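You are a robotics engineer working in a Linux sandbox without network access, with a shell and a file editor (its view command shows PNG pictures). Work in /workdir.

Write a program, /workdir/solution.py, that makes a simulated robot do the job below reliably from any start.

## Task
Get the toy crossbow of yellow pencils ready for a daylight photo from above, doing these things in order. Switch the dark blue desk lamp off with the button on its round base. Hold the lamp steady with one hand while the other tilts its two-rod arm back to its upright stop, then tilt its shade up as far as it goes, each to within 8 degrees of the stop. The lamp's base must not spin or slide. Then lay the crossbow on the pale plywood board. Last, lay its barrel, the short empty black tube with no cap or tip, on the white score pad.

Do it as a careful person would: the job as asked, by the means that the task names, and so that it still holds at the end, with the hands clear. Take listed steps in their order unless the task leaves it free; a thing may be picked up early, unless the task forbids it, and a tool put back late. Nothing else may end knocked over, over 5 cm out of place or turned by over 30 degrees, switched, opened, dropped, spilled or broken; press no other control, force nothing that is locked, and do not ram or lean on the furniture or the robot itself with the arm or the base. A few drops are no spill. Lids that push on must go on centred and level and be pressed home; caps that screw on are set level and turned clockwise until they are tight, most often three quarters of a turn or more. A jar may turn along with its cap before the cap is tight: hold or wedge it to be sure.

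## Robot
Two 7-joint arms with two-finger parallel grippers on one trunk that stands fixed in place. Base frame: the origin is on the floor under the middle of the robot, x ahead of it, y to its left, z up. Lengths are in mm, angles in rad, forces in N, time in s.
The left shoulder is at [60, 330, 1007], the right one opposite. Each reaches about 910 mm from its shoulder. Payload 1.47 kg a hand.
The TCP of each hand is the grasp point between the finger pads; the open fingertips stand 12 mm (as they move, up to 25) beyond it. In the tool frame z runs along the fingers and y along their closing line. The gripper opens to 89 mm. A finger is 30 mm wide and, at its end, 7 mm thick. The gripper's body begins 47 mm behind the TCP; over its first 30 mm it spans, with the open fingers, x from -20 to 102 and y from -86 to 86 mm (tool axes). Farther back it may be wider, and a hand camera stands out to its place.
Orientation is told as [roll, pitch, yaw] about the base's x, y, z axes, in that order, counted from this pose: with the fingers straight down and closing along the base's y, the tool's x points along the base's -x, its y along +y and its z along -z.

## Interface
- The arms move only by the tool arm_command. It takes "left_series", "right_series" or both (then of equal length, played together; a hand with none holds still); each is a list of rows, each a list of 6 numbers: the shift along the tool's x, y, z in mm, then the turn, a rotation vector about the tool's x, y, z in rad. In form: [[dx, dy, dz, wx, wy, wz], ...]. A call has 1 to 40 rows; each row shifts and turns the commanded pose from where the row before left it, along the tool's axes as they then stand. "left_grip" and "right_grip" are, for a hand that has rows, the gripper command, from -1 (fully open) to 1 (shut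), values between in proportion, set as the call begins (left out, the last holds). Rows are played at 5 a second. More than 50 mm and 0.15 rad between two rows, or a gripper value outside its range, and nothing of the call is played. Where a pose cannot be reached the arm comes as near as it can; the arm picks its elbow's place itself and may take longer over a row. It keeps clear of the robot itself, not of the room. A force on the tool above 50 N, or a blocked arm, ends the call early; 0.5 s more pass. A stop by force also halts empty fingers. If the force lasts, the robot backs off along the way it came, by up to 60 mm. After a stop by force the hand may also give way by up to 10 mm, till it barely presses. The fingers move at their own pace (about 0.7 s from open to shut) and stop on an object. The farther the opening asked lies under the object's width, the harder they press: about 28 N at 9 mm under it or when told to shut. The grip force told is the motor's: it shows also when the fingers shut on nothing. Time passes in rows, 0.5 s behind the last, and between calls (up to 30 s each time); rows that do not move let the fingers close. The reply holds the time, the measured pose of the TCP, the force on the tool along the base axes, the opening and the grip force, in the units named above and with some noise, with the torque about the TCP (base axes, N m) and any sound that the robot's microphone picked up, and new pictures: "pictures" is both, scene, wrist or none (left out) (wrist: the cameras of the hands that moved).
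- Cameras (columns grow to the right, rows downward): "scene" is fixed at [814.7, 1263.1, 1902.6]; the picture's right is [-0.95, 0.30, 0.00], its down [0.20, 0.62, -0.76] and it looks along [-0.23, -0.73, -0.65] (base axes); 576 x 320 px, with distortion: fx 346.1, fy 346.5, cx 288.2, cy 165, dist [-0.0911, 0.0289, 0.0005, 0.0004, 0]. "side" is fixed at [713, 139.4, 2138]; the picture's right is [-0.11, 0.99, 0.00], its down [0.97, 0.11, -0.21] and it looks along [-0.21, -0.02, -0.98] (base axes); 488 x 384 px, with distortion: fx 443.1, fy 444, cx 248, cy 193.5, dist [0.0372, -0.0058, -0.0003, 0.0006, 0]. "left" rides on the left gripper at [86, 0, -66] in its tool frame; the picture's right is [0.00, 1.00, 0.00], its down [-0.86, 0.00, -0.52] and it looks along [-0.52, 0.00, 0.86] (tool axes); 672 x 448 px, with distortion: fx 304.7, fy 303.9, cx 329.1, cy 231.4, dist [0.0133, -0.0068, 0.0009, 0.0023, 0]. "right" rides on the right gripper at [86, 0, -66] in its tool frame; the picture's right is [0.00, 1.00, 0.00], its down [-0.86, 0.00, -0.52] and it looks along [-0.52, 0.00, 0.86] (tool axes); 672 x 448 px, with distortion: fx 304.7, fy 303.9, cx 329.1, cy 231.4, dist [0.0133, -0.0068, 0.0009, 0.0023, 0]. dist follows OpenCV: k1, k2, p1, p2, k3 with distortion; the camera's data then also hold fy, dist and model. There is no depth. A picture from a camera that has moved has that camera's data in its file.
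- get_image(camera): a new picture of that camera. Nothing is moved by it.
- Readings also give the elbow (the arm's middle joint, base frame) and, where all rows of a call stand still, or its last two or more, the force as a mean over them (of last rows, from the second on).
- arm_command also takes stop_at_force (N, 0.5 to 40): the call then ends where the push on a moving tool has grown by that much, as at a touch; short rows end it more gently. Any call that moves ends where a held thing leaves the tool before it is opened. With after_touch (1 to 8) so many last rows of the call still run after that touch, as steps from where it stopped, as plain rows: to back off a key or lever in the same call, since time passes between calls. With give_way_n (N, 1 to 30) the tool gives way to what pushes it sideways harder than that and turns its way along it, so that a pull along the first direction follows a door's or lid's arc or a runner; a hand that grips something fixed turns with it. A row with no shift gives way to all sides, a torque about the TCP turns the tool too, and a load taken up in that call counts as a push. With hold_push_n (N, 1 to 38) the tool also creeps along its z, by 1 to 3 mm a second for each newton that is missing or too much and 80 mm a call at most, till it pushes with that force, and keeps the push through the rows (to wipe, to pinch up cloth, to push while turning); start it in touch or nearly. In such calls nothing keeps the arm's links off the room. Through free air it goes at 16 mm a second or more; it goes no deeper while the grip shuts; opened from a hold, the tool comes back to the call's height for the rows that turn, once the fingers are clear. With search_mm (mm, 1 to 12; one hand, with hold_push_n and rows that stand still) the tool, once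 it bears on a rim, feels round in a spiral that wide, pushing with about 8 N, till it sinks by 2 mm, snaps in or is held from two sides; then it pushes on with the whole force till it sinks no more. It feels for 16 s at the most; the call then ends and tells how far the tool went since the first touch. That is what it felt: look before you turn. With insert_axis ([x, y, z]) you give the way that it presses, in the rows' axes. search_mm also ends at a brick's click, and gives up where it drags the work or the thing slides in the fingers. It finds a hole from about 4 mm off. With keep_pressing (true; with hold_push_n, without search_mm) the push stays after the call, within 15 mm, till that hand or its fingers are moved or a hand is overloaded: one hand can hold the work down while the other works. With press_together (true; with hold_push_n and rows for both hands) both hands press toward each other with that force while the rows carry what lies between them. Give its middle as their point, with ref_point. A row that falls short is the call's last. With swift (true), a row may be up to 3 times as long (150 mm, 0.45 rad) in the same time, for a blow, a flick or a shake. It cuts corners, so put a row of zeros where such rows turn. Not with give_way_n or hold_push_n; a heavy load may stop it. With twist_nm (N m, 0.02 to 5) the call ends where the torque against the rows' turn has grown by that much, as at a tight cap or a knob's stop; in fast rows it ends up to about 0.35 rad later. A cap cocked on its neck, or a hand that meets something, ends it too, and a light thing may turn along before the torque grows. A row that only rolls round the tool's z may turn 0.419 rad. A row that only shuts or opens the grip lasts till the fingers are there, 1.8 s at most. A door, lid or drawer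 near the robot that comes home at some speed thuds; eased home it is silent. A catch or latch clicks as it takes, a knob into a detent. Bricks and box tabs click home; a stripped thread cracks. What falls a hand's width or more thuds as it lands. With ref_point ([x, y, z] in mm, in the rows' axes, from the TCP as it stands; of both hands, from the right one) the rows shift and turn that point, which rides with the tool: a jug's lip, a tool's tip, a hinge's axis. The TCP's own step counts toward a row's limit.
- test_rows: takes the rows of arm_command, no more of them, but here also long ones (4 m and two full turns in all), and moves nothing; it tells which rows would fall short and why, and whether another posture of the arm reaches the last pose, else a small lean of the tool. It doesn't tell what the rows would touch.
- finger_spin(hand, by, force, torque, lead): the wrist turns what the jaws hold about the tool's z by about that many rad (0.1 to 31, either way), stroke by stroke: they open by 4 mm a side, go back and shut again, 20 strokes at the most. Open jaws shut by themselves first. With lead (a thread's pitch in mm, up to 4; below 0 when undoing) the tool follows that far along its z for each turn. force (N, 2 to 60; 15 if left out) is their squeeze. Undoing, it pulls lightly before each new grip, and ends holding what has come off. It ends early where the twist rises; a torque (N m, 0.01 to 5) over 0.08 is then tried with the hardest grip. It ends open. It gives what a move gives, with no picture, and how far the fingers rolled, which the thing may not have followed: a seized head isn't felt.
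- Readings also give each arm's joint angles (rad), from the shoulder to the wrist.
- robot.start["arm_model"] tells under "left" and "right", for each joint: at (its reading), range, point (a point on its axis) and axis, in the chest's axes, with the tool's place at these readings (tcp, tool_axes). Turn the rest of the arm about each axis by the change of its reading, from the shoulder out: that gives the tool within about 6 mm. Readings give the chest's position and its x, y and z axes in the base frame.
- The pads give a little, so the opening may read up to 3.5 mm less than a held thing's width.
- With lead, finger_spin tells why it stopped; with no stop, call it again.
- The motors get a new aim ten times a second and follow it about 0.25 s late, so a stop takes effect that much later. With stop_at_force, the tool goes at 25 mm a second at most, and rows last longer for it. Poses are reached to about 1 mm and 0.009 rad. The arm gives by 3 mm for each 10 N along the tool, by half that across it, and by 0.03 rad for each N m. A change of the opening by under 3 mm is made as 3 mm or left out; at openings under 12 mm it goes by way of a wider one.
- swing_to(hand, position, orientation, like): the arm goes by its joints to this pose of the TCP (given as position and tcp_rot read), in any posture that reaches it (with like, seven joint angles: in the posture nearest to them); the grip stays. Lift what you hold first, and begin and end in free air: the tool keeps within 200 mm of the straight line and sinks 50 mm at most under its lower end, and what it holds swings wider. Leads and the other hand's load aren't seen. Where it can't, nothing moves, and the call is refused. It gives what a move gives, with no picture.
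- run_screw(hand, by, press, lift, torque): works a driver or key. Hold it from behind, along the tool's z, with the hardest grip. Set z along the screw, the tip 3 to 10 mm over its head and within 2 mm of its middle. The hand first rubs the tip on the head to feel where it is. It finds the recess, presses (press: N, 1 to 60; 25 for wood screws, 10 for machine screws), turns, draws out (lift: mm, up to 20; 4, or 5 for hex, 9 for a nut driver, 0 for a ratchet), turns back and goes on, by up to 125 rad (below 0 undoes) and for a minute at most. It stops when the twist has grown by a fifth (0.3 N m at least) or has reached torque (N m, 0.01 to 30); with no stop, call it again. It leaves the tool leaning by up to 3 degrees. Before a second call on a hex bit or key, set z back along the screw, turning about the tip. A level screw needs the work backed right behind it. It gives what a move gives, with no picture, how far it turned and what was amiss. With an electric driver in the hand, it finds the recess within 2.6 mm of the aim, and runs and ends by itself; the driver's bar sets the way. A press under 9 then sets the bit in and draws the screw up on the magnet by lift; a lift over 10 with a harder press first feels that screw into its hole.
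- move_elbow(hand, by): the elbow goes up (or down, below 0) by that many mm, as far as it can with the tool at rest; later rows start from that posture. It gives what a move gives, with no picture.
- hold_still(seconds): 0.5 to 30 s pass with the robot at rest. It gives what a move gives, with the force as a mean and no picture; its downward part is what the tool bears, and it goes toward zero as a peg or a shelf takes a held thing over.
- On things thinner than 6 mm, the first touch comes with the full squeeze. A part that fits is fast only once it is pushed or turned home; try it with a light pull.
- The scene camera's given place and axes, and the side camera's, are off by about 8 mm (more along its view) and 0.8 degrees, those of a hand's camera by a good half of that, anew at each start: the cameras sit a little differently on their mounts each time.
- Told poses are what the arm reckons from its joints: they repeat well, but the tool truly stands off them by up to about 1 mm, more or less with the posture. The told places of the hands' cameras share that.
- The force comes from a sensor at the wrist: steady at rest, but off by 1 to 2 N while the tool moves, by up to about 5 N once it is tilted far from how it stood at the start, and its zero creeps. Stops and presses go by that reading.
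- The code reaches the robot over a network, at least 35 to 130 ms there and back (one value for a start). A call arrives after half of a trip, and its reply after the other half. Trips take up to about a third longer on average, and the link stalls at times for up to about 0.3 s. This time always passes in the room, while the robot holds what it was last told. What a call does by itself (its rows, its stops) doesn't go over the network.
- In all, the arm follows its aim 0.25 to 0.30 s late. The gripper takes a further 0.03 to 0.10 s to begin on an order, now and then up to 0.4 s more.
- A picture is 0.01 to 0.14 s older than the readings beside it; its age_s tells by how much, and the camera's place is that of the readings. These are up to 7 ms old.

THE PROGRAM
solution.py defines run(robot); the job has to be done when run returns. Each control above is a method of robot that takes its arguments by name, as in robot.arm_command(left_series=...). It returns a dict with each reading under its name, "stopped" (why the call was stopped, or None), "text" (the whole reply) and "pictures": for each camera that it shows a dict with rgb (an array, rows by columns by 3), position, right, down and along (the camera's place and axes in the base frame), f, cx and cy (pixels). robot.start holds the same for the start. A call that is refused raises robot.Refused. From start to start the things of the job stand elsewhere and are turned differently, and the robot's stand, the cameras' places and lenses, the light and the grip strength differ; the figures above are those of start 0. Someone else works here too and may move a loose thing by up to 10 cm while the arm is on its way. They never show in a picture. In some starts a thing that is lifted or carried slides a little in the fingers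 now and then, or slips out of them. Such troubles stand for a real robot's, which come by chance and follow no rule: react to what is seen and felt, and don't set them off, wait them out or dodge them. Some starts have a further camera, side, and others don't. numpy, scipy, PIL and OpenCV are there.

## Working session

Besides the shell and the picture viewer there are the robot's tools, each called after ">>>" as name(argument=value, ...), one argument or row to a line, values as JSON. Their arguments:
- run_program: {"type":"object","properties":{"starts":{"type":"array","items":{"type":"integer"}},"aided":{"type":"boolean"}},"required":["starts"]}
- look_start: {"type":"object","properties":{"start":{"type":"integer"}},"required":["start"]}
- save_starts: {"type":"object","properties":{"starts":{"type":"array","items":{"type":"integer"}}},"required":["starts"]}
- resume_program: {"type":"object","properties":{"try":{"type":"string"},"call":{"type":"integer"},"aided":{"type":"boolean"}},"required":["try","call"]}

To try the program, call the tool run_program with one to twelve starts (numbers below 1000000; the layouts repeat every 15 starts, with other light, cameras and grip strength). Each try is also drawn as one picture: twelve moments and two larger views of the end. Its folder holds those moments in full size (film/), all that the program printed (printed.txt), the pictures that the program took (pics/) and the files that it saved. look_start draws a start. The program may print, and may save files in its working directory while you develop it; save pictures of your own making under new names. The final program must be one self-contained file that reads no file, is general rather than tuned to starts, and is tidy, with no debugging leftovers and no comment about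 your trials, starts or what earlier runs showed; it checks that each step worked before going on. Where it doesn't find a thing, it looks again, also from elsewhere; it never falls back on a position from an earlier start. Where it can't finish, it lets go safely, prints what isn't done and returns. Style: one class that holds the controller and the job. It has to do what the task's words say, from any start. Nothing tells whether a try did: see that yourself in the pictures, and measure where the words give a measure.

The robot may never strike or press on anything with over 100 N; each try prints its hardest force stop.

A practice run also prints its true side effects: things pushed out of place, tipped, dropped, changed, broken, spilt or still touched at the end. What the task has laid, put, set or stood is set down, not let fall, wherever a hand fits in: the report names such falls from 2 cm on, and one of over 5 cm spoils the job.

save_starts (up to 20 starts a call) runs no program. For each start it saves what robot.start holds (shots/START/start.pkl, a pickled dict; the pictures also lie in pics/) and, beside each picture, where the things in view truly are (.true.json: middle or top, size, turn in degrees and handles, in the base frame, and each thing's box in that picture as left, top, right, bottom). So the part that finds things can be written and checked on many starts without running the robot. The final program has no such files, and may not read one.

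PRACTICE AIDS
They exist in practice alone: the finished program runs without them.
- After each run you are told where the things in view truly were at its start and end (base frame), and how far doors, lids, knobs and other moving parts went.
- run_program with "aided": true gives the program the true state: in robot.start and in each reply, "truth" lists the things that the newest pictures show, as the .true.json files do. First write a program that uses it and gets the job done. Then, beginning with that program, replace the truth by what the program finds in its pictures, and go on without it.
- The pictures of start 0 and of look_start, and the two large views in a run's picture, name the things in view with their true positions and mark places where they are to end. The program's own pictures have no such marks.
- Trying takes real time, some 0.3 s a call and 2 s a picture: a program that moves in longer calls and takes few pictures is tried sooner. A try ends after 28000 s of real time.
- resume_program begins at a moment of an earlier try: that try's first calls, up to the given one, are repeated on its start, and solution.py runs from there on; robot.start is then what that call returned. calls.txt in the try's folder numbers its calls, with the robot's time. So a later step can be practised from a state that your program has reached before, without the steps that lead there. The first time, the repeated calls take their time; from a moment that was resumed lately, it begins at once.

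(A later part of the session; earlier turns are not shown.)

```bash
cd /workdir; mkdir -p dev out; cat > dev/common.py <<'EOF'
import pickle, json, glob, os, numpy as np, cv2
def load(s):
    d=pickle.load(open(f'/workdir/shots/{s}/start.pkl','rb'))
    t={}
    for f in glob.glob(f'/workdir/shots/{s}/pics/*.true.json'):
        for th in json.load(open(f))['things']:
            t.setdefault(th['name'],th)
    return d,t
def save(name,rgb): cv2.imwrite('/workdir/out/'+name,np.ascontiguousarray(rgb[...,::-1]) if rgb.ndim==3 else rgb)
EOF
python3 -c "
import sys; sys.path.insert(0,'dev')
from common import *
for s in range(15):
    d,t=load(s)
    print('---',s,d['left_position'],d['left_tcp_rot'],d['right_position'],d['right_tcp_rot'],d['chest position'],list(d['pictures']), d['pictures']['scene']['position'], d['pictures'].get('side',{}).get('position'))
    for n in ['desk lamp','lamp button','lamp arm','lamp head','pencil crossbow','plywood board','pen barrel','score pad']:
        th=t.get(n)
        if th is None: print('   MISSING',n); continue
        print('  ',n,{k:v for k,v in th.items() if k not in('name','box','moves','tilt')})
    print('   other', [k for k in t if k not in ['desk lamp','lamp button','lamp arm','lamp head','pencil crossbow','plywood board','pen barrel','score pad']])
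"
```

```text
--- 0 [246.4, 204.8, 1382.6] [0.0, 0.0, 0.0] [326.8, -330.2, 1229.5] [0.0, 0.0, 0.0] [-0.3, -0.1, 1006.9] ['scene', 'right', 'left', 'side'] [ 814.7 1263.1 1902.6] [ 713.   139.4 2138. ]
   desk lamp {'centre': [650.0, 230.0, 863.0], 'size': [278.0, 278.0, 226.0], 'yaw': -90.0, 'foot_top_z': [750.0, 976.0]}
   lamp button {'centre': [660.0, 160.0, 779.0], 'handles': [[660.0, 160.0, 783.0]], 'axis': [0.0, 0.0, -1.0], 'now': -0.0, 'shut_open': [0.0, 3.0]}
   lamp arm {'centre': [644.0, 230.0, 1061.0], 'handles': [[616.0, 208.0, 1104.0]], 'axis': [0.0, -1.0, 0.0], 'pivot': [710.0, 230.0, 960.0], 'now': 15.3, 'shut_open': [-25.0, 35.0]}
   lamp head {'centre': [461.0, 231.0, 1161.0], 'handles': [[513.0, 230.0, 1160.0]], 'axis': [0.0, -1.0, 0.0], 'pivot': [568.0, 230.0, 1175.0], 'now': 0.0, 'shut_open': [-50.0, 25.0]}
   pencil crossbow {'centre': [628.0, 547.0, 760.0], 'size': [206.0, 175.0, 20.0], 'yaw': -90.0, 'foot_top_z': [750.0, 770.0]}
   plywood board {'centre': [302.0, 378.0, 756.0], 'size': [150.0, 110.0, 12.0], 'yaw': -119.0, 'foot_top_z': [750.0, 762.0]}
   pen barrel {'centre': [331.0, -5.0, 754.0], 'size': [100.0, 9.0, 8.0], 'yaw': 180.0, 'foot_top_z': [750.0, 758.0]}
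   score pad {'centre': [338.0, 144.0, 753.0], 'size': [148.0, 105.0, 6.0], 'yaw': -167.0, 'foot_top_z': [750.0, 756.0]}
   other []
--- 1 [222.5, 230.3, 1382.3] [0.002, -0.002, 0.003] [326.8, -329.6, 1229.1] [-0.002, 0.002, 0.0] [-0.1, 0.0, 1007.0] ['scene', 'right', 'left', 'side'] [ 383.5 1202.3 2167.3] [ 782.2  348.7 2149.8]
   desk lamp {'centre': [650.0, 330.0, 863.0], 'size': [278.0, 278.0, 226.0], 'yaw': -90.0, 'foot_top_z': [750.0, 976.0]}
   lamp button {'centre': [660.0, 260.0, 779.0], 'handles': [[660.0, 260.0, 783.0]], 'axis': [0.0, 0.0, -1.0], 'now': -0.0, 'shut_open': [0.0, 3.0]}
   lamp arm {'centre': [644.0, 330.0, 1061.0], 'handles': [[616.0, 308.0, 1104.0]], 'axis': [0.0, -1.0, 0.0], 'pivot': [710.0, 330.0, 960.0], 'now': 15.3, 'shut_open': [-25.0, 35.0]}
   lamp head {'centre': [461.0, 331.0, 1161.0], 'handles': [[513.0, 330.0, 1160.0]], 'axis': [0.0, -1.0, 0.0], 'pivot': [568.0, 330.0, 1175.0], 'now': 0.0, 'shut_open': [-50.0, 25.0]}
   pencil crossbow {'centre': [628.0, 647.0, 760.0], 'size': [206.0, 175.0, 20.0], 'yaw': -90.0, 'foot_top_z': [750.0, 770.0]}
   plywood board {'centre': [391.0, 586.0, 756.0], 'size': [150.0, 110.0, 12.0], 'yaw': -22.0, 'foot_top_z': [750.0, 762.0]}
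   pen barrel {'centre': [342.0, 38.0, 754.0], 'size': [100.0, 9.0, 8.0], 'yaw': -59.0, 'foot_top_z': [750.0, 758.0]}
   score pad {'centre': [300.0, 395.0, 753.0], 'size': [148.0, 105.0, 6.0], 'yaw': 132.0, 'foot_top_z': [750.0, 756.0]}
   other []
--- 2 [246.3, 205.5, 1382.6] [0.0, -0.002, 0.001] [327.0, -330.4, 1229.3] [0.0, 0.0, 0.0] [0.2, 0.1, 1007.0] ['scene', 'right', 'left', 'side'] [ 763.4 -411.6 1956.9] [ 725.4  310.4 2133.7]
   desk lamp {'centre': [664.0, 278.0, 863.0], 'size': [278.0, 278.0, 226.0], 'yaw': -89.0, 'foot_top_z': [750.0, 976.0]}
   lamp button {'centre': [675.0, 208.0, 779.0], 'handles': [[675.0, 208.0, 783.0]], 'axis': [0.0, 0.0, -1.0], 'now': -0.0, 'shut_open': [0.0, 3.0]}
   lamp arm {'centre': [657.0, 278.0, 1061.0], 'handles': [[630.0, 255.0, 1104.0]], 'axis': [0.01, -1.0, 0.0], 'pivot': [724.0, 279.0, 960.0], 'now': 15.2, 'shut_open': [-25.0, 35.0]}
   lamp head {'centre': [475.0, 276.0, 1161.0], 'handles': [[526.0, 276.0, 1160.0]], 'axis': [0.01, -1.0, 0.0], 'pivot': [582.0, 277.0, 1175.0], 'now': 0.0, 'shut_open': [-50.0, 25.0]}
   pencil crossbow {'centre': [678.0, 547.0, 760.0], 'size': [206.0, 175.0, 20.0], 'yaw': -90.0, 'foot_top_z': [750.0, 770.0]}
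   plywood board {'centre': [370.0, 405.0, 756.0], 'size': [150.0, 110.0, 12.0], 'yaw': 150.0, 'foot_top_z': [750.0, 762.0]}
   pen barrel {'centre': [544.0, 51.0, 754.0], 'size': [100.0, 9.0, 8.0], 'yaw': -88.0, 'foot_top_z': [750.0, 758.0]}
   score pad {'centre': [325.0, -16.0, 753.0], 'size': [148.0, 105.0, 6.0], 'yaw': 64.0, 'foot_top_z': [750.0, 756.0]}
   other []
--- 3 [177.4, 267.4, 1382.7] [-0.002, 0.0, 0.0] [326.6, -329.7, 1229.1] [-0.002, 0.001, 0.0] [0.0, -0.1, 1006.9] ['scene', 'right', 'left', 'side'] [ -57.3  956.4 1772.6] [ 555.6  411.  2222.4]
   desk lamp {'centre': [650.0, 330.0, 863.0], 'size': [278.0, 278.0, 226.0], 'yaw': -90.0, 'foot_top_z': [750.0, 976.0]}
   lamp button {'centre': [660.0, 260.0, 779.0], 'handles': [[660.0, 260.0, 783.0]], 'axis': [0.0, 0.0, -1.0], 'now': -0.0, 'shut_open': [0.0, 3.0]}
   lamp arm {'centre': [644.0, 330.0, 1061.0], 'handles': [[616.0, 308.0, 1104.0]], 'axis': [0.0, -1.0, 0.0], 'pivot': [710.0, 330.0, 960.0], 'now': 15.3, 'shut_open': [-25.0, 35.0]}
   lamp head {'centre': [461.0, 331.0, 1161.0], 'handles': [[513.0, 330.0, 1160.0]], 'axis': [0.0, -1.0, 0.0], 'pivot': [568.0, 330.0, 1175.0], 'now': 0.0, 'shut_open': [-50.0, 25.0]}
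   pencil crossbow {'centre': [628.0, 647.0, 760.0], 'size': [206.0, 175.0, 20.0], 'yaw': -90.0, 'foot_top_z': [750.0, 770.0]}
   plywood board {'centre': [401.0, 695.0, 756.0], 'size': [150.0, 110.0, 12.0], 'yaw': 102.0, 'foot_top_z': [750.0, 762.0]}
   pen barrel {'centre': [486.0, 113.0, 754.0], 'size': [100.0, 9.0, 8.0], 'yaw': -150.0, 'foot_top_z': [750.0, 758.0]}
   score pad {'centre': [394.0, 465.0, 753.0], 'size': [148.0, 105.0, 6.0], 'yaw': -117.0, 'foot_top_z': [750.0, 756.0]}
   other []
--- 4 [217.6, 234.9, 1382.7] [0.0, -0.002, 0.0] [327.0, -329.7, 1229.5] [0.0, 0.0, 0.0] [0.0, -0.2, 1007.0] ['scene', 'right', 'left', 'side'] [ 946.9 -306.8 1990.6] [ 529.4   98.1 2218.3]
   desk lamp {'centre': [700.0, 280.0, 863.0], 'size': [278.0, 278.0, 226.0], 'yaw': -90.0, 'foot_top_z': [750.0, 976.0]}
   lamp button {'centre': [710.0, 210.0, 779.0], 'handles': [[710.0, 210.0, 783.0]], 'axis': [0.0, 0.0, -1.0], 'now': -0.0, 'shut_open': [0.0, 3.0]}
   lamp arm {'centre': [694.0, 280.0, 1061.0], 'handles': [[666.0, 258.0, 1104.0]], 'axis': [0.0, -1.0, 0.0], 'pivot': [760.0, 280.0, 960.0], 'now': 15.3, 'shut_open': [-25.0, 35.0]}
   lamp head {'centre': [511.0, 281.0, 1161.0], 'handles': [[563.0, 280.0, 1160.0]], 'axis': [0.0, -1.0, 0.0], 'pivot': [618.0, 280.0, 1175.0], 'now': 0.0, 'shut_open': [-50.0, 25.0]}
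   pencil crossbow {'centre': [678.0, 597.0, 760.0], 'size': [206.0, 175.0, 20.0], 'yaw': -90.0, 'foot_top_z': [750.0, 770.0]}
   plywood board {'centre': [353.0, 601.0, 756.0], 'size': [150.0, 110.0, 12.0], 'yaw': -46.0, 'foot_top_z': [750.0, 762.0]}
   pen barrel {'centre': [414.0, -43.0, 754.0], 'size': [100.0, 9.0, 8.0], 'yaw': 120.0, 'foot_top_z': [750.0, 758.0]}
   score pad {'centre': [351.0, 210.0, 753.0], 'size': [148.0, 105.0, 6.0], 'yaw': -43.0, 'foot_top_z': [750.0, 756.0]}
   other []
--- 5 [221.0, 231.7, 1382.8] [0.0, 0.0, 0.0] [326.8, -329.7, 1228.9] [-0.002, 0.002, 0.0] [-0.0, 0.1, 1007.0] ['scene', 'right', 'left', 'side'] [ 297.7 -512.8 1955.7] [ 731.9  188.  2203.6]
   desk lamp {'centre': [700.0, 180.0, 863.0], 'size': [278.0, 278.0, 226.0], 'yaw': -90.0, 'foot_top_z': [750.0, 976.0]}
   lamp button {'centre': [710.0, 110.0, 779.0], 'handles': [[710.0, 110.0, 783.0]], 'axis': [0.0, 0.0, -1.0], 'now': -0.0, 'shut_open': [0.0, 3.0]}
   lamp arm {'centre': [694.0, 180.0, 1061.0], 'handles': [[666.0, 158.0, 1104.0]], 'axis': [0.0, -1.0, 0.0], 'pivot': [760.0, 180.0, 960.0], 'now': 15.3, 'shut_open': [-25.0, 35.0]}
   lamp head {'centre': [511.0, 181.0, 1161.0], 'handles': [[563.0, 180.0, 1160.0]], 'axis': [0.0, -1.0, 0.0], 'pivot': [618.0, 180.0, 1175.0], 'now': 0.0, 'shut_open': [-50.0, 25.0]}
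   pencil crossbow {'centre': [678.0, 497.0, 760.0], 'size': [206.0, 175.0, 20.0], 'yaw': -90.0, 'foot_top_z': [750.0, 770.0]}
   plywood board {'centre': [372.0, 602.0, 756.0], 'size': [150.0, 110.0, 12.0], 'yaw': 22.0, 'foot_top_z': [750.0, 762.0]}
   pen barrel {'centre': [517.0, -146.0, 754.0], 'size': [100.0, 9.0, 8.0], 'yaw': 87.0, 'foot_top_z': [750.0, 758.0]}
   score pad {'centre': [428.0, 247.0, 753.0], 'size': [148.0, 105.0, 6.0], 'yaw': -127.0, 'foot_top_z': [750.0, 756.0]}
   other []
--- 6 [264.9, 180.3, 1382.6] [0.0, 0.0, 0.0] [326.7, -330.4, 1229.6] [0.0, 0.0, -0.002] [0.0, 0.0, 1007.0] ['scene', 'right', 'left', 'side'] [ 632.5  709.4 1914.8] [ 769.2   59.2 2078.8]
   desk lamp {'centre': [650.0, 130.0, 863.0], 'size': [278.0, 278.0, 226.0], 'yaw': -90.0, 'foot_top_z': [750.0, 976.0]}
   lamp button {'centre': [660.0, 60.0, 779.0], 'handles': [[660.0, 60.0, 783.0]], 'axis': [0.0, 0.0, -1.0], 'now': -0.0, 'shut_open': [0.0, 3.0]}
   lamp arm {'centre': [644.0, 130.0, 1061.0], 'handles': [[616.0, 108.0, 1104.0]], 'axis': [0.0, -1.0, 0.0], 'pivot': [710.0, 130.0, 960.0], 'now': 15.3, 'shut_open': [-25.0, 35.0]}
   lamp head {'centre': [461.0, 131.0, 1161.0], 'handles': [[513.0, 130.0, 1160.0]], 'axis': [0.0, -1.0, 0.0], 'pivot': [568.0, 130.0, 1175.0], 'now': 0.0, 'shut_open': [-50.0, 25.0]}
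   pencil crossbow {'centre': [628.0, 447.0, 760.0], 'size': [206.0, 175.0, 20.0], 'yaw': -90.0, 'foot_top_z': [750.0, 770.0]}
   plywood board {'centre': [342.0, 439.0, 756.0], 'size': [150.0, 110.0, 12.0], 'yaw': -92.0, 'foot_top_z': [750.0, 762.0]}
   pen barrel {'centre': [425.0, -304.0, 754.0], 'size': [100.0, 9.0, 8.0], 'yaw': -150.0, 'foot_top_z': [750.0, 758.0]}
   score pad {'centre': [333.0, 67.0, 753.0], 'size': [148.0, 105.0, 6.0], 'yaw': 141.0, 'foot_top_z': [750.0, 756.0]}
   other []
--- 7 [224.3, 229.6, 1382.2] [0.002, 0.002, 0.004] [326.6, -329.8, 1228.9] [-0.002, 0.002, 0.0] [0.0, 0.3, 1007.0] ['scene', 'right', 'left', 'side'] [ 666.5 1117.8 2186.6] [ 205.7  -76.  2131.6]
   desk lamp {'centre': [700.0, 280.0, 863.0], 'size': [278.0, 278.0, 226.0], 'yaw': -90.0, 'foot_top_z': [750.0, 976.0]}
   lamp button {'centre': [710.0, 210.0, 779.0], 'handles': [[710.0, 210.0, 783.0]], 'axis': [0.0, 0.0, -1.0], 'now': -0.0, 'shut_open': [0.0, 3.0]}
   lamp arm {'centre': [694.0, 280.0, 1061.0], 'handles': [[666.0, 258.0, 1104.0]], 'axis': [0.0, -1.0, 0.0], 'pivot': [760.0, 280.0, 960.0], 'now': 15.3, 'shut_open': [-25.0, 35.0]}
   lamp head {'centre': [511.0, 281.0, 1161.0], 'handles': [[563.0, 280.0, 1160.0]], 'axis': [0.0, -1.0, 0.0], 'pivot': [618.0, 280.0, 1175.0], 'now': 0.0, 'shut_open': [-50.0, 25.0]}
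   pencil crossbow {'centre': [678.0, 597.0, 760.0], 'size': [206.0, 175.0, 20.0], 'yaw': -90.0, 'foot_top_z': [750.0, 770.0]}
   plywood board {'centre': [463.0, 614.0, 756.0], 'size': [150.0, 110.0, 12.0], 'yaw': -64.0, 'foot_top_z': [750.0, 762.0]}
   pen barrel {'centre': [390.0, 39.0, 754.0], 'size': [100.0, 9.0, 8.0], 'yaw': 124.0, 'foot_top_z': [750.0, 758.0]}
   score pad {'centre': [328.0, 208.0, 753.0], 'size': [148.0, 105.0, 6.0], 'yaw': -96.0, 'foot_top_z': [750.0, 756.0]}
   other []
--- 8 [326.8, 329.7, 1229.3] [0.002, 0.002, -0.002] [239.6, -212.3, 1382.2] [0.0, 0.0, 0.0] [0.1, -0.0, 1007.1] ['scene', 'right', 'left', 'side'] [1007.2 -893.8 2176.3] [ 537.7  218.8 2103.2]
   desk lamp {'centre': [650.0, -270.0, 863.0], 'size': [278.0, 278.0, 226.0], 'yaw': -90.0, 'foot_top_z': [750.0, 976.0]}
   lamp button {'centre': [660.0, -340.0, 779.0], 'handles': [[660.0, -340.0, 783.0]], 'axis': [0.0, 0.0, -1.0], 'now': -0.0, 'shut_open': [0.0, 3.0]}
   lamp arm {'centre': [644.0, -270.0, 1061.0], 'handles': [[616.0, -292.0, 1104.0]], 'axis': [0.0, -1.0, 0.0], 'pivot': [710.0, -270.0, 960.0], 'now': 15.3, 'shut_open': [-25.0, 35.0]}
   lamp head {'centre': [461.0, -269.0, 1161.0], 'handles': [[513.0, -270.0, 1160.0]], 'axis': [0.0, -1.0, 0.0], 'pivot': [568.0, -270.0, 1175.0], 'now': 0.0, 'shut_open': [-50.0, 25.0]}
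   pencil crossbow {'centre': [628.0, 47.0, 760.0], 'size': [206.0, 175.0, 20.0], 'yaw': -90.0, 'foot_top_z': [750.0, 770.0]}
   plywood board {'centre': [385.0, 45.0, 756.0], 'size': [150.0, 110.0, 12.0], 'yaw': 85.0, 'foot_top_z': [750.0, 762.0]}
   pen barrel {'centre': [331.0, -600.0, 754.0], 'size': [100.0, 9.0, 8.0], 'yaw': -97.0, 'foot_top_z': [750.0, 758.0]}
   score pad {'centre': [305.0, -276.0, 753.0], 'size': [148.0, 105.0, 6.0], 'yaw': 114.0, 'foot_top_z': [750.0, 756.0]}
   other []
--- 9 [196.0, 253.1, 1382.8] [0.0, 0.0, -0.001] [327.0, -330.0, 1229.6] [0.0, 0.0, 0.0] [-0.1, 0.0, 1007.2] ['scene', 'right', 'left', 'side'] [ 785.7  968.7 2300. ] [ 669.5  -63.3 2154.9]
   desk lamp {'centre': [650.0, 330.0, 863.0], 'size': [278.0, 278.0, 226.0], 'yaw': -90.0, 'foot_top_z': [750.0, 976.0]}
   lamp button {'centre': [660.0, 260.0, 779.0], 'handles': [[660.0, 260.0, 783.0]], 'axis': [0.0, 0.0, -1.0], 'now': -0.0, 'shut_open': [0.0, 3.0]}
   lamp arm {'centre': [644.0, 330.0, 1061.0], 'handles': [[616.0, 308.0, 1104.0]], 'axis': [0.0, -1.0, 0.0], 'pivot': [710.0, 330.0, 960.0], 'now': 15.3, 'shut_open': [-25.0, 35.0]}
   lamp head {'centre': [461.0, 331.0, 1161.0], 'handles': [[513.0, 330.0, 1160.0]], 'axis': [0.0, -1.0, 0.0], 'pivot': [568.0, 330.0, 1175.0], 'now': 0.0, 'shut_open': [-50.0, 25.0]}
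   pencil crossbow {'centre': [628.0, 647.0, 760.0], 'size': [206.0, 175.0, 20.0], 'yaw': -90.0, 'foot_top_z': [750.0, 770.0]}
   plywood board {'centre': [383.0, 641.0, 756.0], 'size': [150.0, 110.0, 12.0], 'yaw': -13.0, 'foot_top_z': [750.0, 762.0]}
   pen barrel {'centre': [370.0, -118.0, 754.0], 'size': [100.0, 9.0, 8.0], 'yaw': 171.0, 'foot_top_z': [750.0, 758.0]}
   score pad {'centre': [327.0, 390.0, 753.0], 'size': [148.0, 105.0, 6.0], 'yaw': 14.0, 'foot_top_z': [750.0, 756.0]}
   other []
--- 10 [242.0, 209.8, 1382.6] [0.0, 0.0, 0.0] [327.0, -330.3, 1229.9] [0.0, -0.002, 0.0] [0.1, 0.0, 1007.0] ['scene', 'right', 'left', 'side'] [ 618.9 -503.7 1949.7] [ 411.4  564.7 2088.7]
   desk lamp {'centre': [700.0, 180.0, 863.0], 'size': [278.0, 278.0, 226.0], 'yaw': -90.0, 'foot_top_z': [750.0, 976.0]}
   lamp button {'centre': [710.0, 110.0, 779.0], 'handles': [[710.0, 110.0, 783.0]], 'axis': [0.0, 0.0, -1.0], 'now': -0.0, 'shut_open': [0.0, 3.0]}
   lamp arm {'centre': [694.0, 180.0, 1061.0], 'handles': [[666.0, 158.0, 1104.0]], 'axis': [0.0, -1.0, 0.0], 'pivot': [760.0, 180.0, 960.0], 'now': 15.3, 'shut_open': [-25.0, 35.0]}
   lamp head {'centre': [511.0, 181.0, 1161.0], 'handles': [[563.0, 180.0, 1160.0]], 'axis': [0.0, -1.0, 0.0], 'pivot': [618.0, 180.0, 1175.0], 'now': 0.0, 'shut_open': [-50.0, 25.0]}
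   pencil crossbow {'centre': [678.0, 497.0, 760.0], 'size': [206.0, 175.0, 20.0], 'yaw': -90.0, 'foot_top_z': [750.0, 770.0]}
   plywood board {'centre': [383.0, 516.0, 756.0], 'size': [150.0, 110.0, 12.0], 'yaw': -124.0, 'foot_top_z': [750.0, 762.0]}
   pen barrel {'centre': [279.0, -241.0, 754.0], 'size': [100.0, 9.0, 8.0], 'yaw': -95.0, 'foot_top_z': [750.0, 758.0]}
   score pad {'centre': [349.0, 180.0, 753.0], 'size': [148.0, 105.0, 6.0], 'yaw': 60.0, 'foot_top_z': [750.0, 756.0]}
   other []
--- 11 [212.8, 239.0, 1382.5] [0.0, 0.0, -0.002] [327.2, -330.6, 1229.7] [-0.001, -0.002, -0.002] [-0.1, 0.1, 1007.1] ['scene', 'right', 'left', 'side'] [ 928.1 -775.6 2040.8] [ 588.5  -75.6 2136.2]
   desk lamp {'centre': [650.0, 230.0, 863.0], 'size': [278.0, 278.0, 226.0], 'yaw': -90.0, 'foot_top_z': [750.0, 976.0]}
   lamp button {'centre': [660.0, 160.0, 779.0], 'handles': [[660.0, 160.0, 783.0]], 'axis': [0.0, 0.0, -1.0], 'now': -0.0, 'shut_open': [0.0, 3.0]}
   lamp arm {'centre': [644.0, 230.0, 1061.0], 'handles': [[616.0, 208.0, 1104.0]], 'axis': [0.0, -1.0, 0.0], 'pivot': [710.0, 230.0, 960.0], 'now': 15.3, 'shut_open': [-25.0, 35.0]}
   lamp head {'centre': [461.0, 231.0, 1161.0], 'handles': [[513.0, 230.0, 1160.0]], 'axis': [0.0, -1.0, 0.0], 'pivot': [568.0, 230.0, 1175.0], 'now': 0.0, 'shut_open': [-50.0, 25.0]}
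   pencil crossbow {'centre': [628.0, 547.0, 760.0], 'size': [206.0, 175.0, 20.0], 'yaw': -90.0, 'foot_top_z': [750.0, 770.0]}
   plywood board {'centre': [380.0, 551.0, 756.0], 'size': [150.0, 110.0, 12.0], 'yaw': -111.0, 'foot_top_z': [750.0, 762.0]}
   pen barrel {'centre': [348.0, -59.0, 754.0], 'size': [100.0, 9.0, 8.0], 'yaw': 53.0, 'foot_top_z': [750.0, 758.0]}
   score pad {'centre': [295.0, 165.0, 753.0], 'size': [148.0, 105.0, 6.0], 'yaw': 123.0, 'foot_top_z': [750.0, 756.0]}
   other []
--- 12 [220.1, 232.5, 1382.6] [0.0, 0.0, 0.0] [326.8, -329.3, 1229.3] [-0.001, 0.0, 0.002] [0.2, 0.1, 1006.9] ['scene', 'right', 'left', 'side'] [ 633.8  974.9 1832.4] [ 761.1  312.4 2162.7]
   desk lamp {'centre': [650.0, 230.0, 863.0], 'size': [278.0, 278.0, 226.0], 'yaw': -90.0, 'foot_top_z': [750.0, 976.0]}
   lamp button {'centre': [660.0, 160.0, 779.0], 'handles': [[660.0, 160.0, 783.0]], 'axis': [0.0, 0.0, -1.0], 'now': -0.0, 'shut_open': [0.0, 3.0]}
   lamp arm {'centre': [644.0, 230.0, 1061.0], 'handles': [[616.0, 208.0, 1104.0]], 'axis': [0.0, -1.0, 0.0], 'pivot': [710.0, 230.0, 960.0], 'now': 15.3, 'shut_open': [-25.0, 35.0]}
   lamp head {'centre': [461.0, 231.0, 1161.0], 'handles': [[513.0, 230.0, 1160.0]], 'axis': [0.0, -1.0, 0.0], 'pivot': [568.0, 230.0, 1175.0], 'now': 0.0, 'shut_open': [-50.0, 25.0]}
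   pencil crossbow {'centre': [628.0, 547.0, 760.0], 'size': [206.0, 175.0, 20.0], 'yaw': -90.0, 'foot_top_z': [750.0, 770.0]}
   plywood board {'centre': [286.0, 557.0, 756.0], 'size': [150.0, 110.0, 12.0], 'yaw': 64.0, 'foot_top_z': [750.0, 762.0]}
   pen barrel {'centre': [307.0, 3.0, 754.0], 'size': [100.0, 9.0, 8.0], 'yaw': 145.0, 'foot_top_z': [750.0, 758.0]}
   score pad {'centre': [342.0, 271.0, 753.0], 'size': [148.0, 105.0, 6.0], 'yaw': 76.0, 'foot_top_z': [750.0, 756.0]}
   other []
--- 13 [258.2, 190.1, 1382.4] [-0.002, -0.001, 0.002] [326.8, -330.8, 1229.3] [0.0, 0.002, -0.003] [0.0, 0.1, 1006.8] ['scene', 'right', 'left', 'side'] [ 809.1 -603.4 1748.7] [ 386.7  159.5 2124.5]
   desk lamp {'centre': [650.0, 130.0, 863.0], 'size': [278.0, 278.0, 226.0], 'yaw': -90.0, 'foot_top_z': [750.0, 976.0]}
   lamp button {'centre': [660.0, 60.0, 779.0], 'handles': [[660.0, 60.0, 783.0]], 'axis': [0.0, 0.0, -1.0], 'now': -0.0, 'shut_open': [0.0, 3.0]}
   lamp arm {'centre': [644.0, 130.0, 1061.0], 'handles': [[616.0, 108.0, 1104.0]], 'axis': [0.0, -1.0, 0.0], 'pivot': [710.0, 130.0, 960.0], 'now': 15.3, 'shut_open': [-25.0, 35.0]}
   lamp head {'centre': [461.0, 131.0, 1161.0], 'handles': [[513.0, 130.0, 1160.0]], 'axis': [0.0, -1.0, 0.0], 'pivot': [568.0, 130.0, 1175.0], 'now': 0.0, 'shut_open': [-50.0, 25.0]}
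   pencil crossbow {'centre': [628.0, 447.0, 760.0], 'size': [206.0, 175.0, 20.0], 'yaw': -90.0, 'foot_top_z': [750.0, 770.0]}
   plywood board {'centre': [336.0, 393.0, 756.0], 'size': [150.0, 110.0, 12.0], 'yaw': -58.0, 'foot_top_z': [750.0, 762.0]}
   pen barrel {'centre': [286.0, -72.0, 754.0], 'size': [100.0, 9.0, 8.0], 'yaw': -59.0, 'foot_top_z': [750.0, 758.0]}
   score pad {'centre': [397.0, 132.0, 753.0], 'size': [148.0, 105.0, 6.0], 'yaw': 29.0, 'foot_top_z': [750.0, 756.0]}
   other []
--- 14 [225.4, 227.6, 1382.8] [-0.002, 0.0, 0.0] [327.1, -330.8, 1229.5] [0.0, 0.0, -0.001] [0.1, -0.1, 1007.0] ['scene', 'right', 'left', 'side'] [ 715.   820.  1898.9] [ 437.4 -185.8 2110.4]
   desk lamp {'centre': [650.0, 230.0, 863.0], 'size': [278.0, 278.0, 226.0], 'yaw': -90.0, 'foot_top_z': [750.0, 976.0]}
   lamp button {'centre': [660.0, 160.0, 779.0], 'handles': [[660.0, 160.0, 783.0]], 'axis': [0.0, 0.0, -1.0], 'now': -0.0, 'shut_open': [0.0, 3.0]}
   lamp arm {'centre': [644.0, 230.0, 1061.0], 'handles': [[616.0, 208.0, 1104.0]], 'axis': [0.0, -1.0, 0.0], 'pivot': [710.0, 230.0, 960.0], 'now': 15.3, 'shut_open': [-25.0, 35.0]}
   lamp head {'centre': [461.0, 231.0, 1161.0], 'handles': [[513.0, 230.0, 1160.0]], 'axis': [0.0, -1.0, 0.0], 'pivot': [568.0, 230.0, 1175.0], 'now': 0.0, 'shut_open': [-50.0, 25.0]}
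   pencil crossbow {'centre': [628.0, 547.0, 760.0], 'size': [206.0, 175.0, 20.0], 'yaw': -90.0, 'foot_top_z': [750.0, 770.0]}
   plywood board {'centre': [390.0, 531.0, 756.0], 'size': [150.0, 110.0, 12.0], 'yaw': 114.0, 'foot_top_z': [750.0, 762.0]}
   pen barrel {'centre': [429.0, -160.0, 754.0], 'size': [100.0, 9.0, 8.0], 'yaw': 102.0, 'foot_top_z': [750.0, 758.0]}
   score pad {'centre': [386.0, 235.0, 753.0], 'size': [148.0, 105.0, 6.0], 'yaw': 179.0, 'foot_top_z': [750.0, 756.0]}
   other []
```

```bash
cd /workdir; python3 -c "
import sys; sys.path.insert(0,'dev')
from common import *
def sheet(cam,ss,name,cols,scale=1):
    ims=[]
    for s in ss:
        d,t=load(s)
        c=cam
        if cam=='high': c='left' if d['left_position'][2]>d['right_position'][2] else 'right'
        if cam=='low': c='left' if d['left_position'][2]<d['right_position'][2] else 'right'
        im=d['pictures'][c]['rgb'].copy()
        if cam in('scene','side'):
            print(cam,s,im.shape,d['pictures'][c]['f'])
            o=np.zeros((420,640,3),np.uint8); o[:min(420,im.shape[0]),:min(640,im.shape[1])]=im[:420,:640]; im=o
        else:
            print(cam,s,im.shape,d['pictures'][c]['f'])
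            im=cv2.resize(im,(672,448))
        cv2.putText(im,str(s),(5,20),0,0.7,(255,0,0),2)
        ims.append(im)
    while len(ims)%cols: ims.append(ims[0]*0)
    save(name,np.vstack([np.hstack(ims[i:i+cols]) for i in range(0,len(ims),cols)]))
sheet('high',range(0,6),'high_a.png',3)
sheet('high',range(6,15),'high_b.png',3)
sheet('scene',range(0,15),'scene.png',3)
sheet('side',range(0,15),'side.png',3)
"
```

```text
high 0 (448, 672, 3) 304.7
high 1 (448, 672, 3) 304.7
high 2 (448, 672, 3) 304.7
high 3 (448, 672, 3) 304.7
high 4 (448, 672, 3) 304.7
high 5 (448, 672, 3) 304.7
high 6 (448, 672, 3) 304.7
high 7 (448, 672, 3) 304.7
high 8 (448, 672, 3) 304.7
high 9 (448, 672, 3) 304.7
high 10 (448, 672, 3) 304.7
high 11 (448, 672, 3) 304.7
high 12 (448, 672, 3) 304.7
high 13 (448, 672, 3) 304.7
high 14 (448, 672, 3) 304.7
scene 0 (320, 576, 3) 346.1
scene 1 (320, 576, 3) 367.9
scene 2 (320, 576, 3) 391.3
scene 3 (320, 576, 3) 243.1
scene 4 (320, 576, 3) 365.4
scene 5 (320, 576, 3) 312.1
scene 6 (320, 576, 3) 288.2
scene 7 (320, 576, 3) 370.6
scene 8 (320, 576, 3) 404.7
scene 9 (320, 576, 3) 321.2
scene 10 (320, 576, 3) 319.8
scene 11 (320, 576, 3) 404.7
scene 12 (320, 576, 3) 271.2
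scene 13 (320, 576, 3) 366.7
scene 14 (320, 576, 3) 279.3
side 0 (384, 488, 3) 443.1
side 1 (384, 488, 3) 427.9
side 2 (384, 488, 3) 370.5
side 3 (384, 488, 3) 514.7
side 4 (384, 488, 3) 514.7
side 5 (384, 488, 3) 442.2
side 6 (384, 488, 3) 451.2
side 7 (384, 488, 3) 405.4
side 8 (384, 488, 3) 484.6
side 9 (384, 488, 3) 514.7
side 10 (384, 488, 3) 335.8
side 11 (384, 488, 3) 514.7
side 12 (384, 488, 3) 466.0
side 13 (384, 488, 3) 447.8
side 14 (384, 488, 3) 437.2
```

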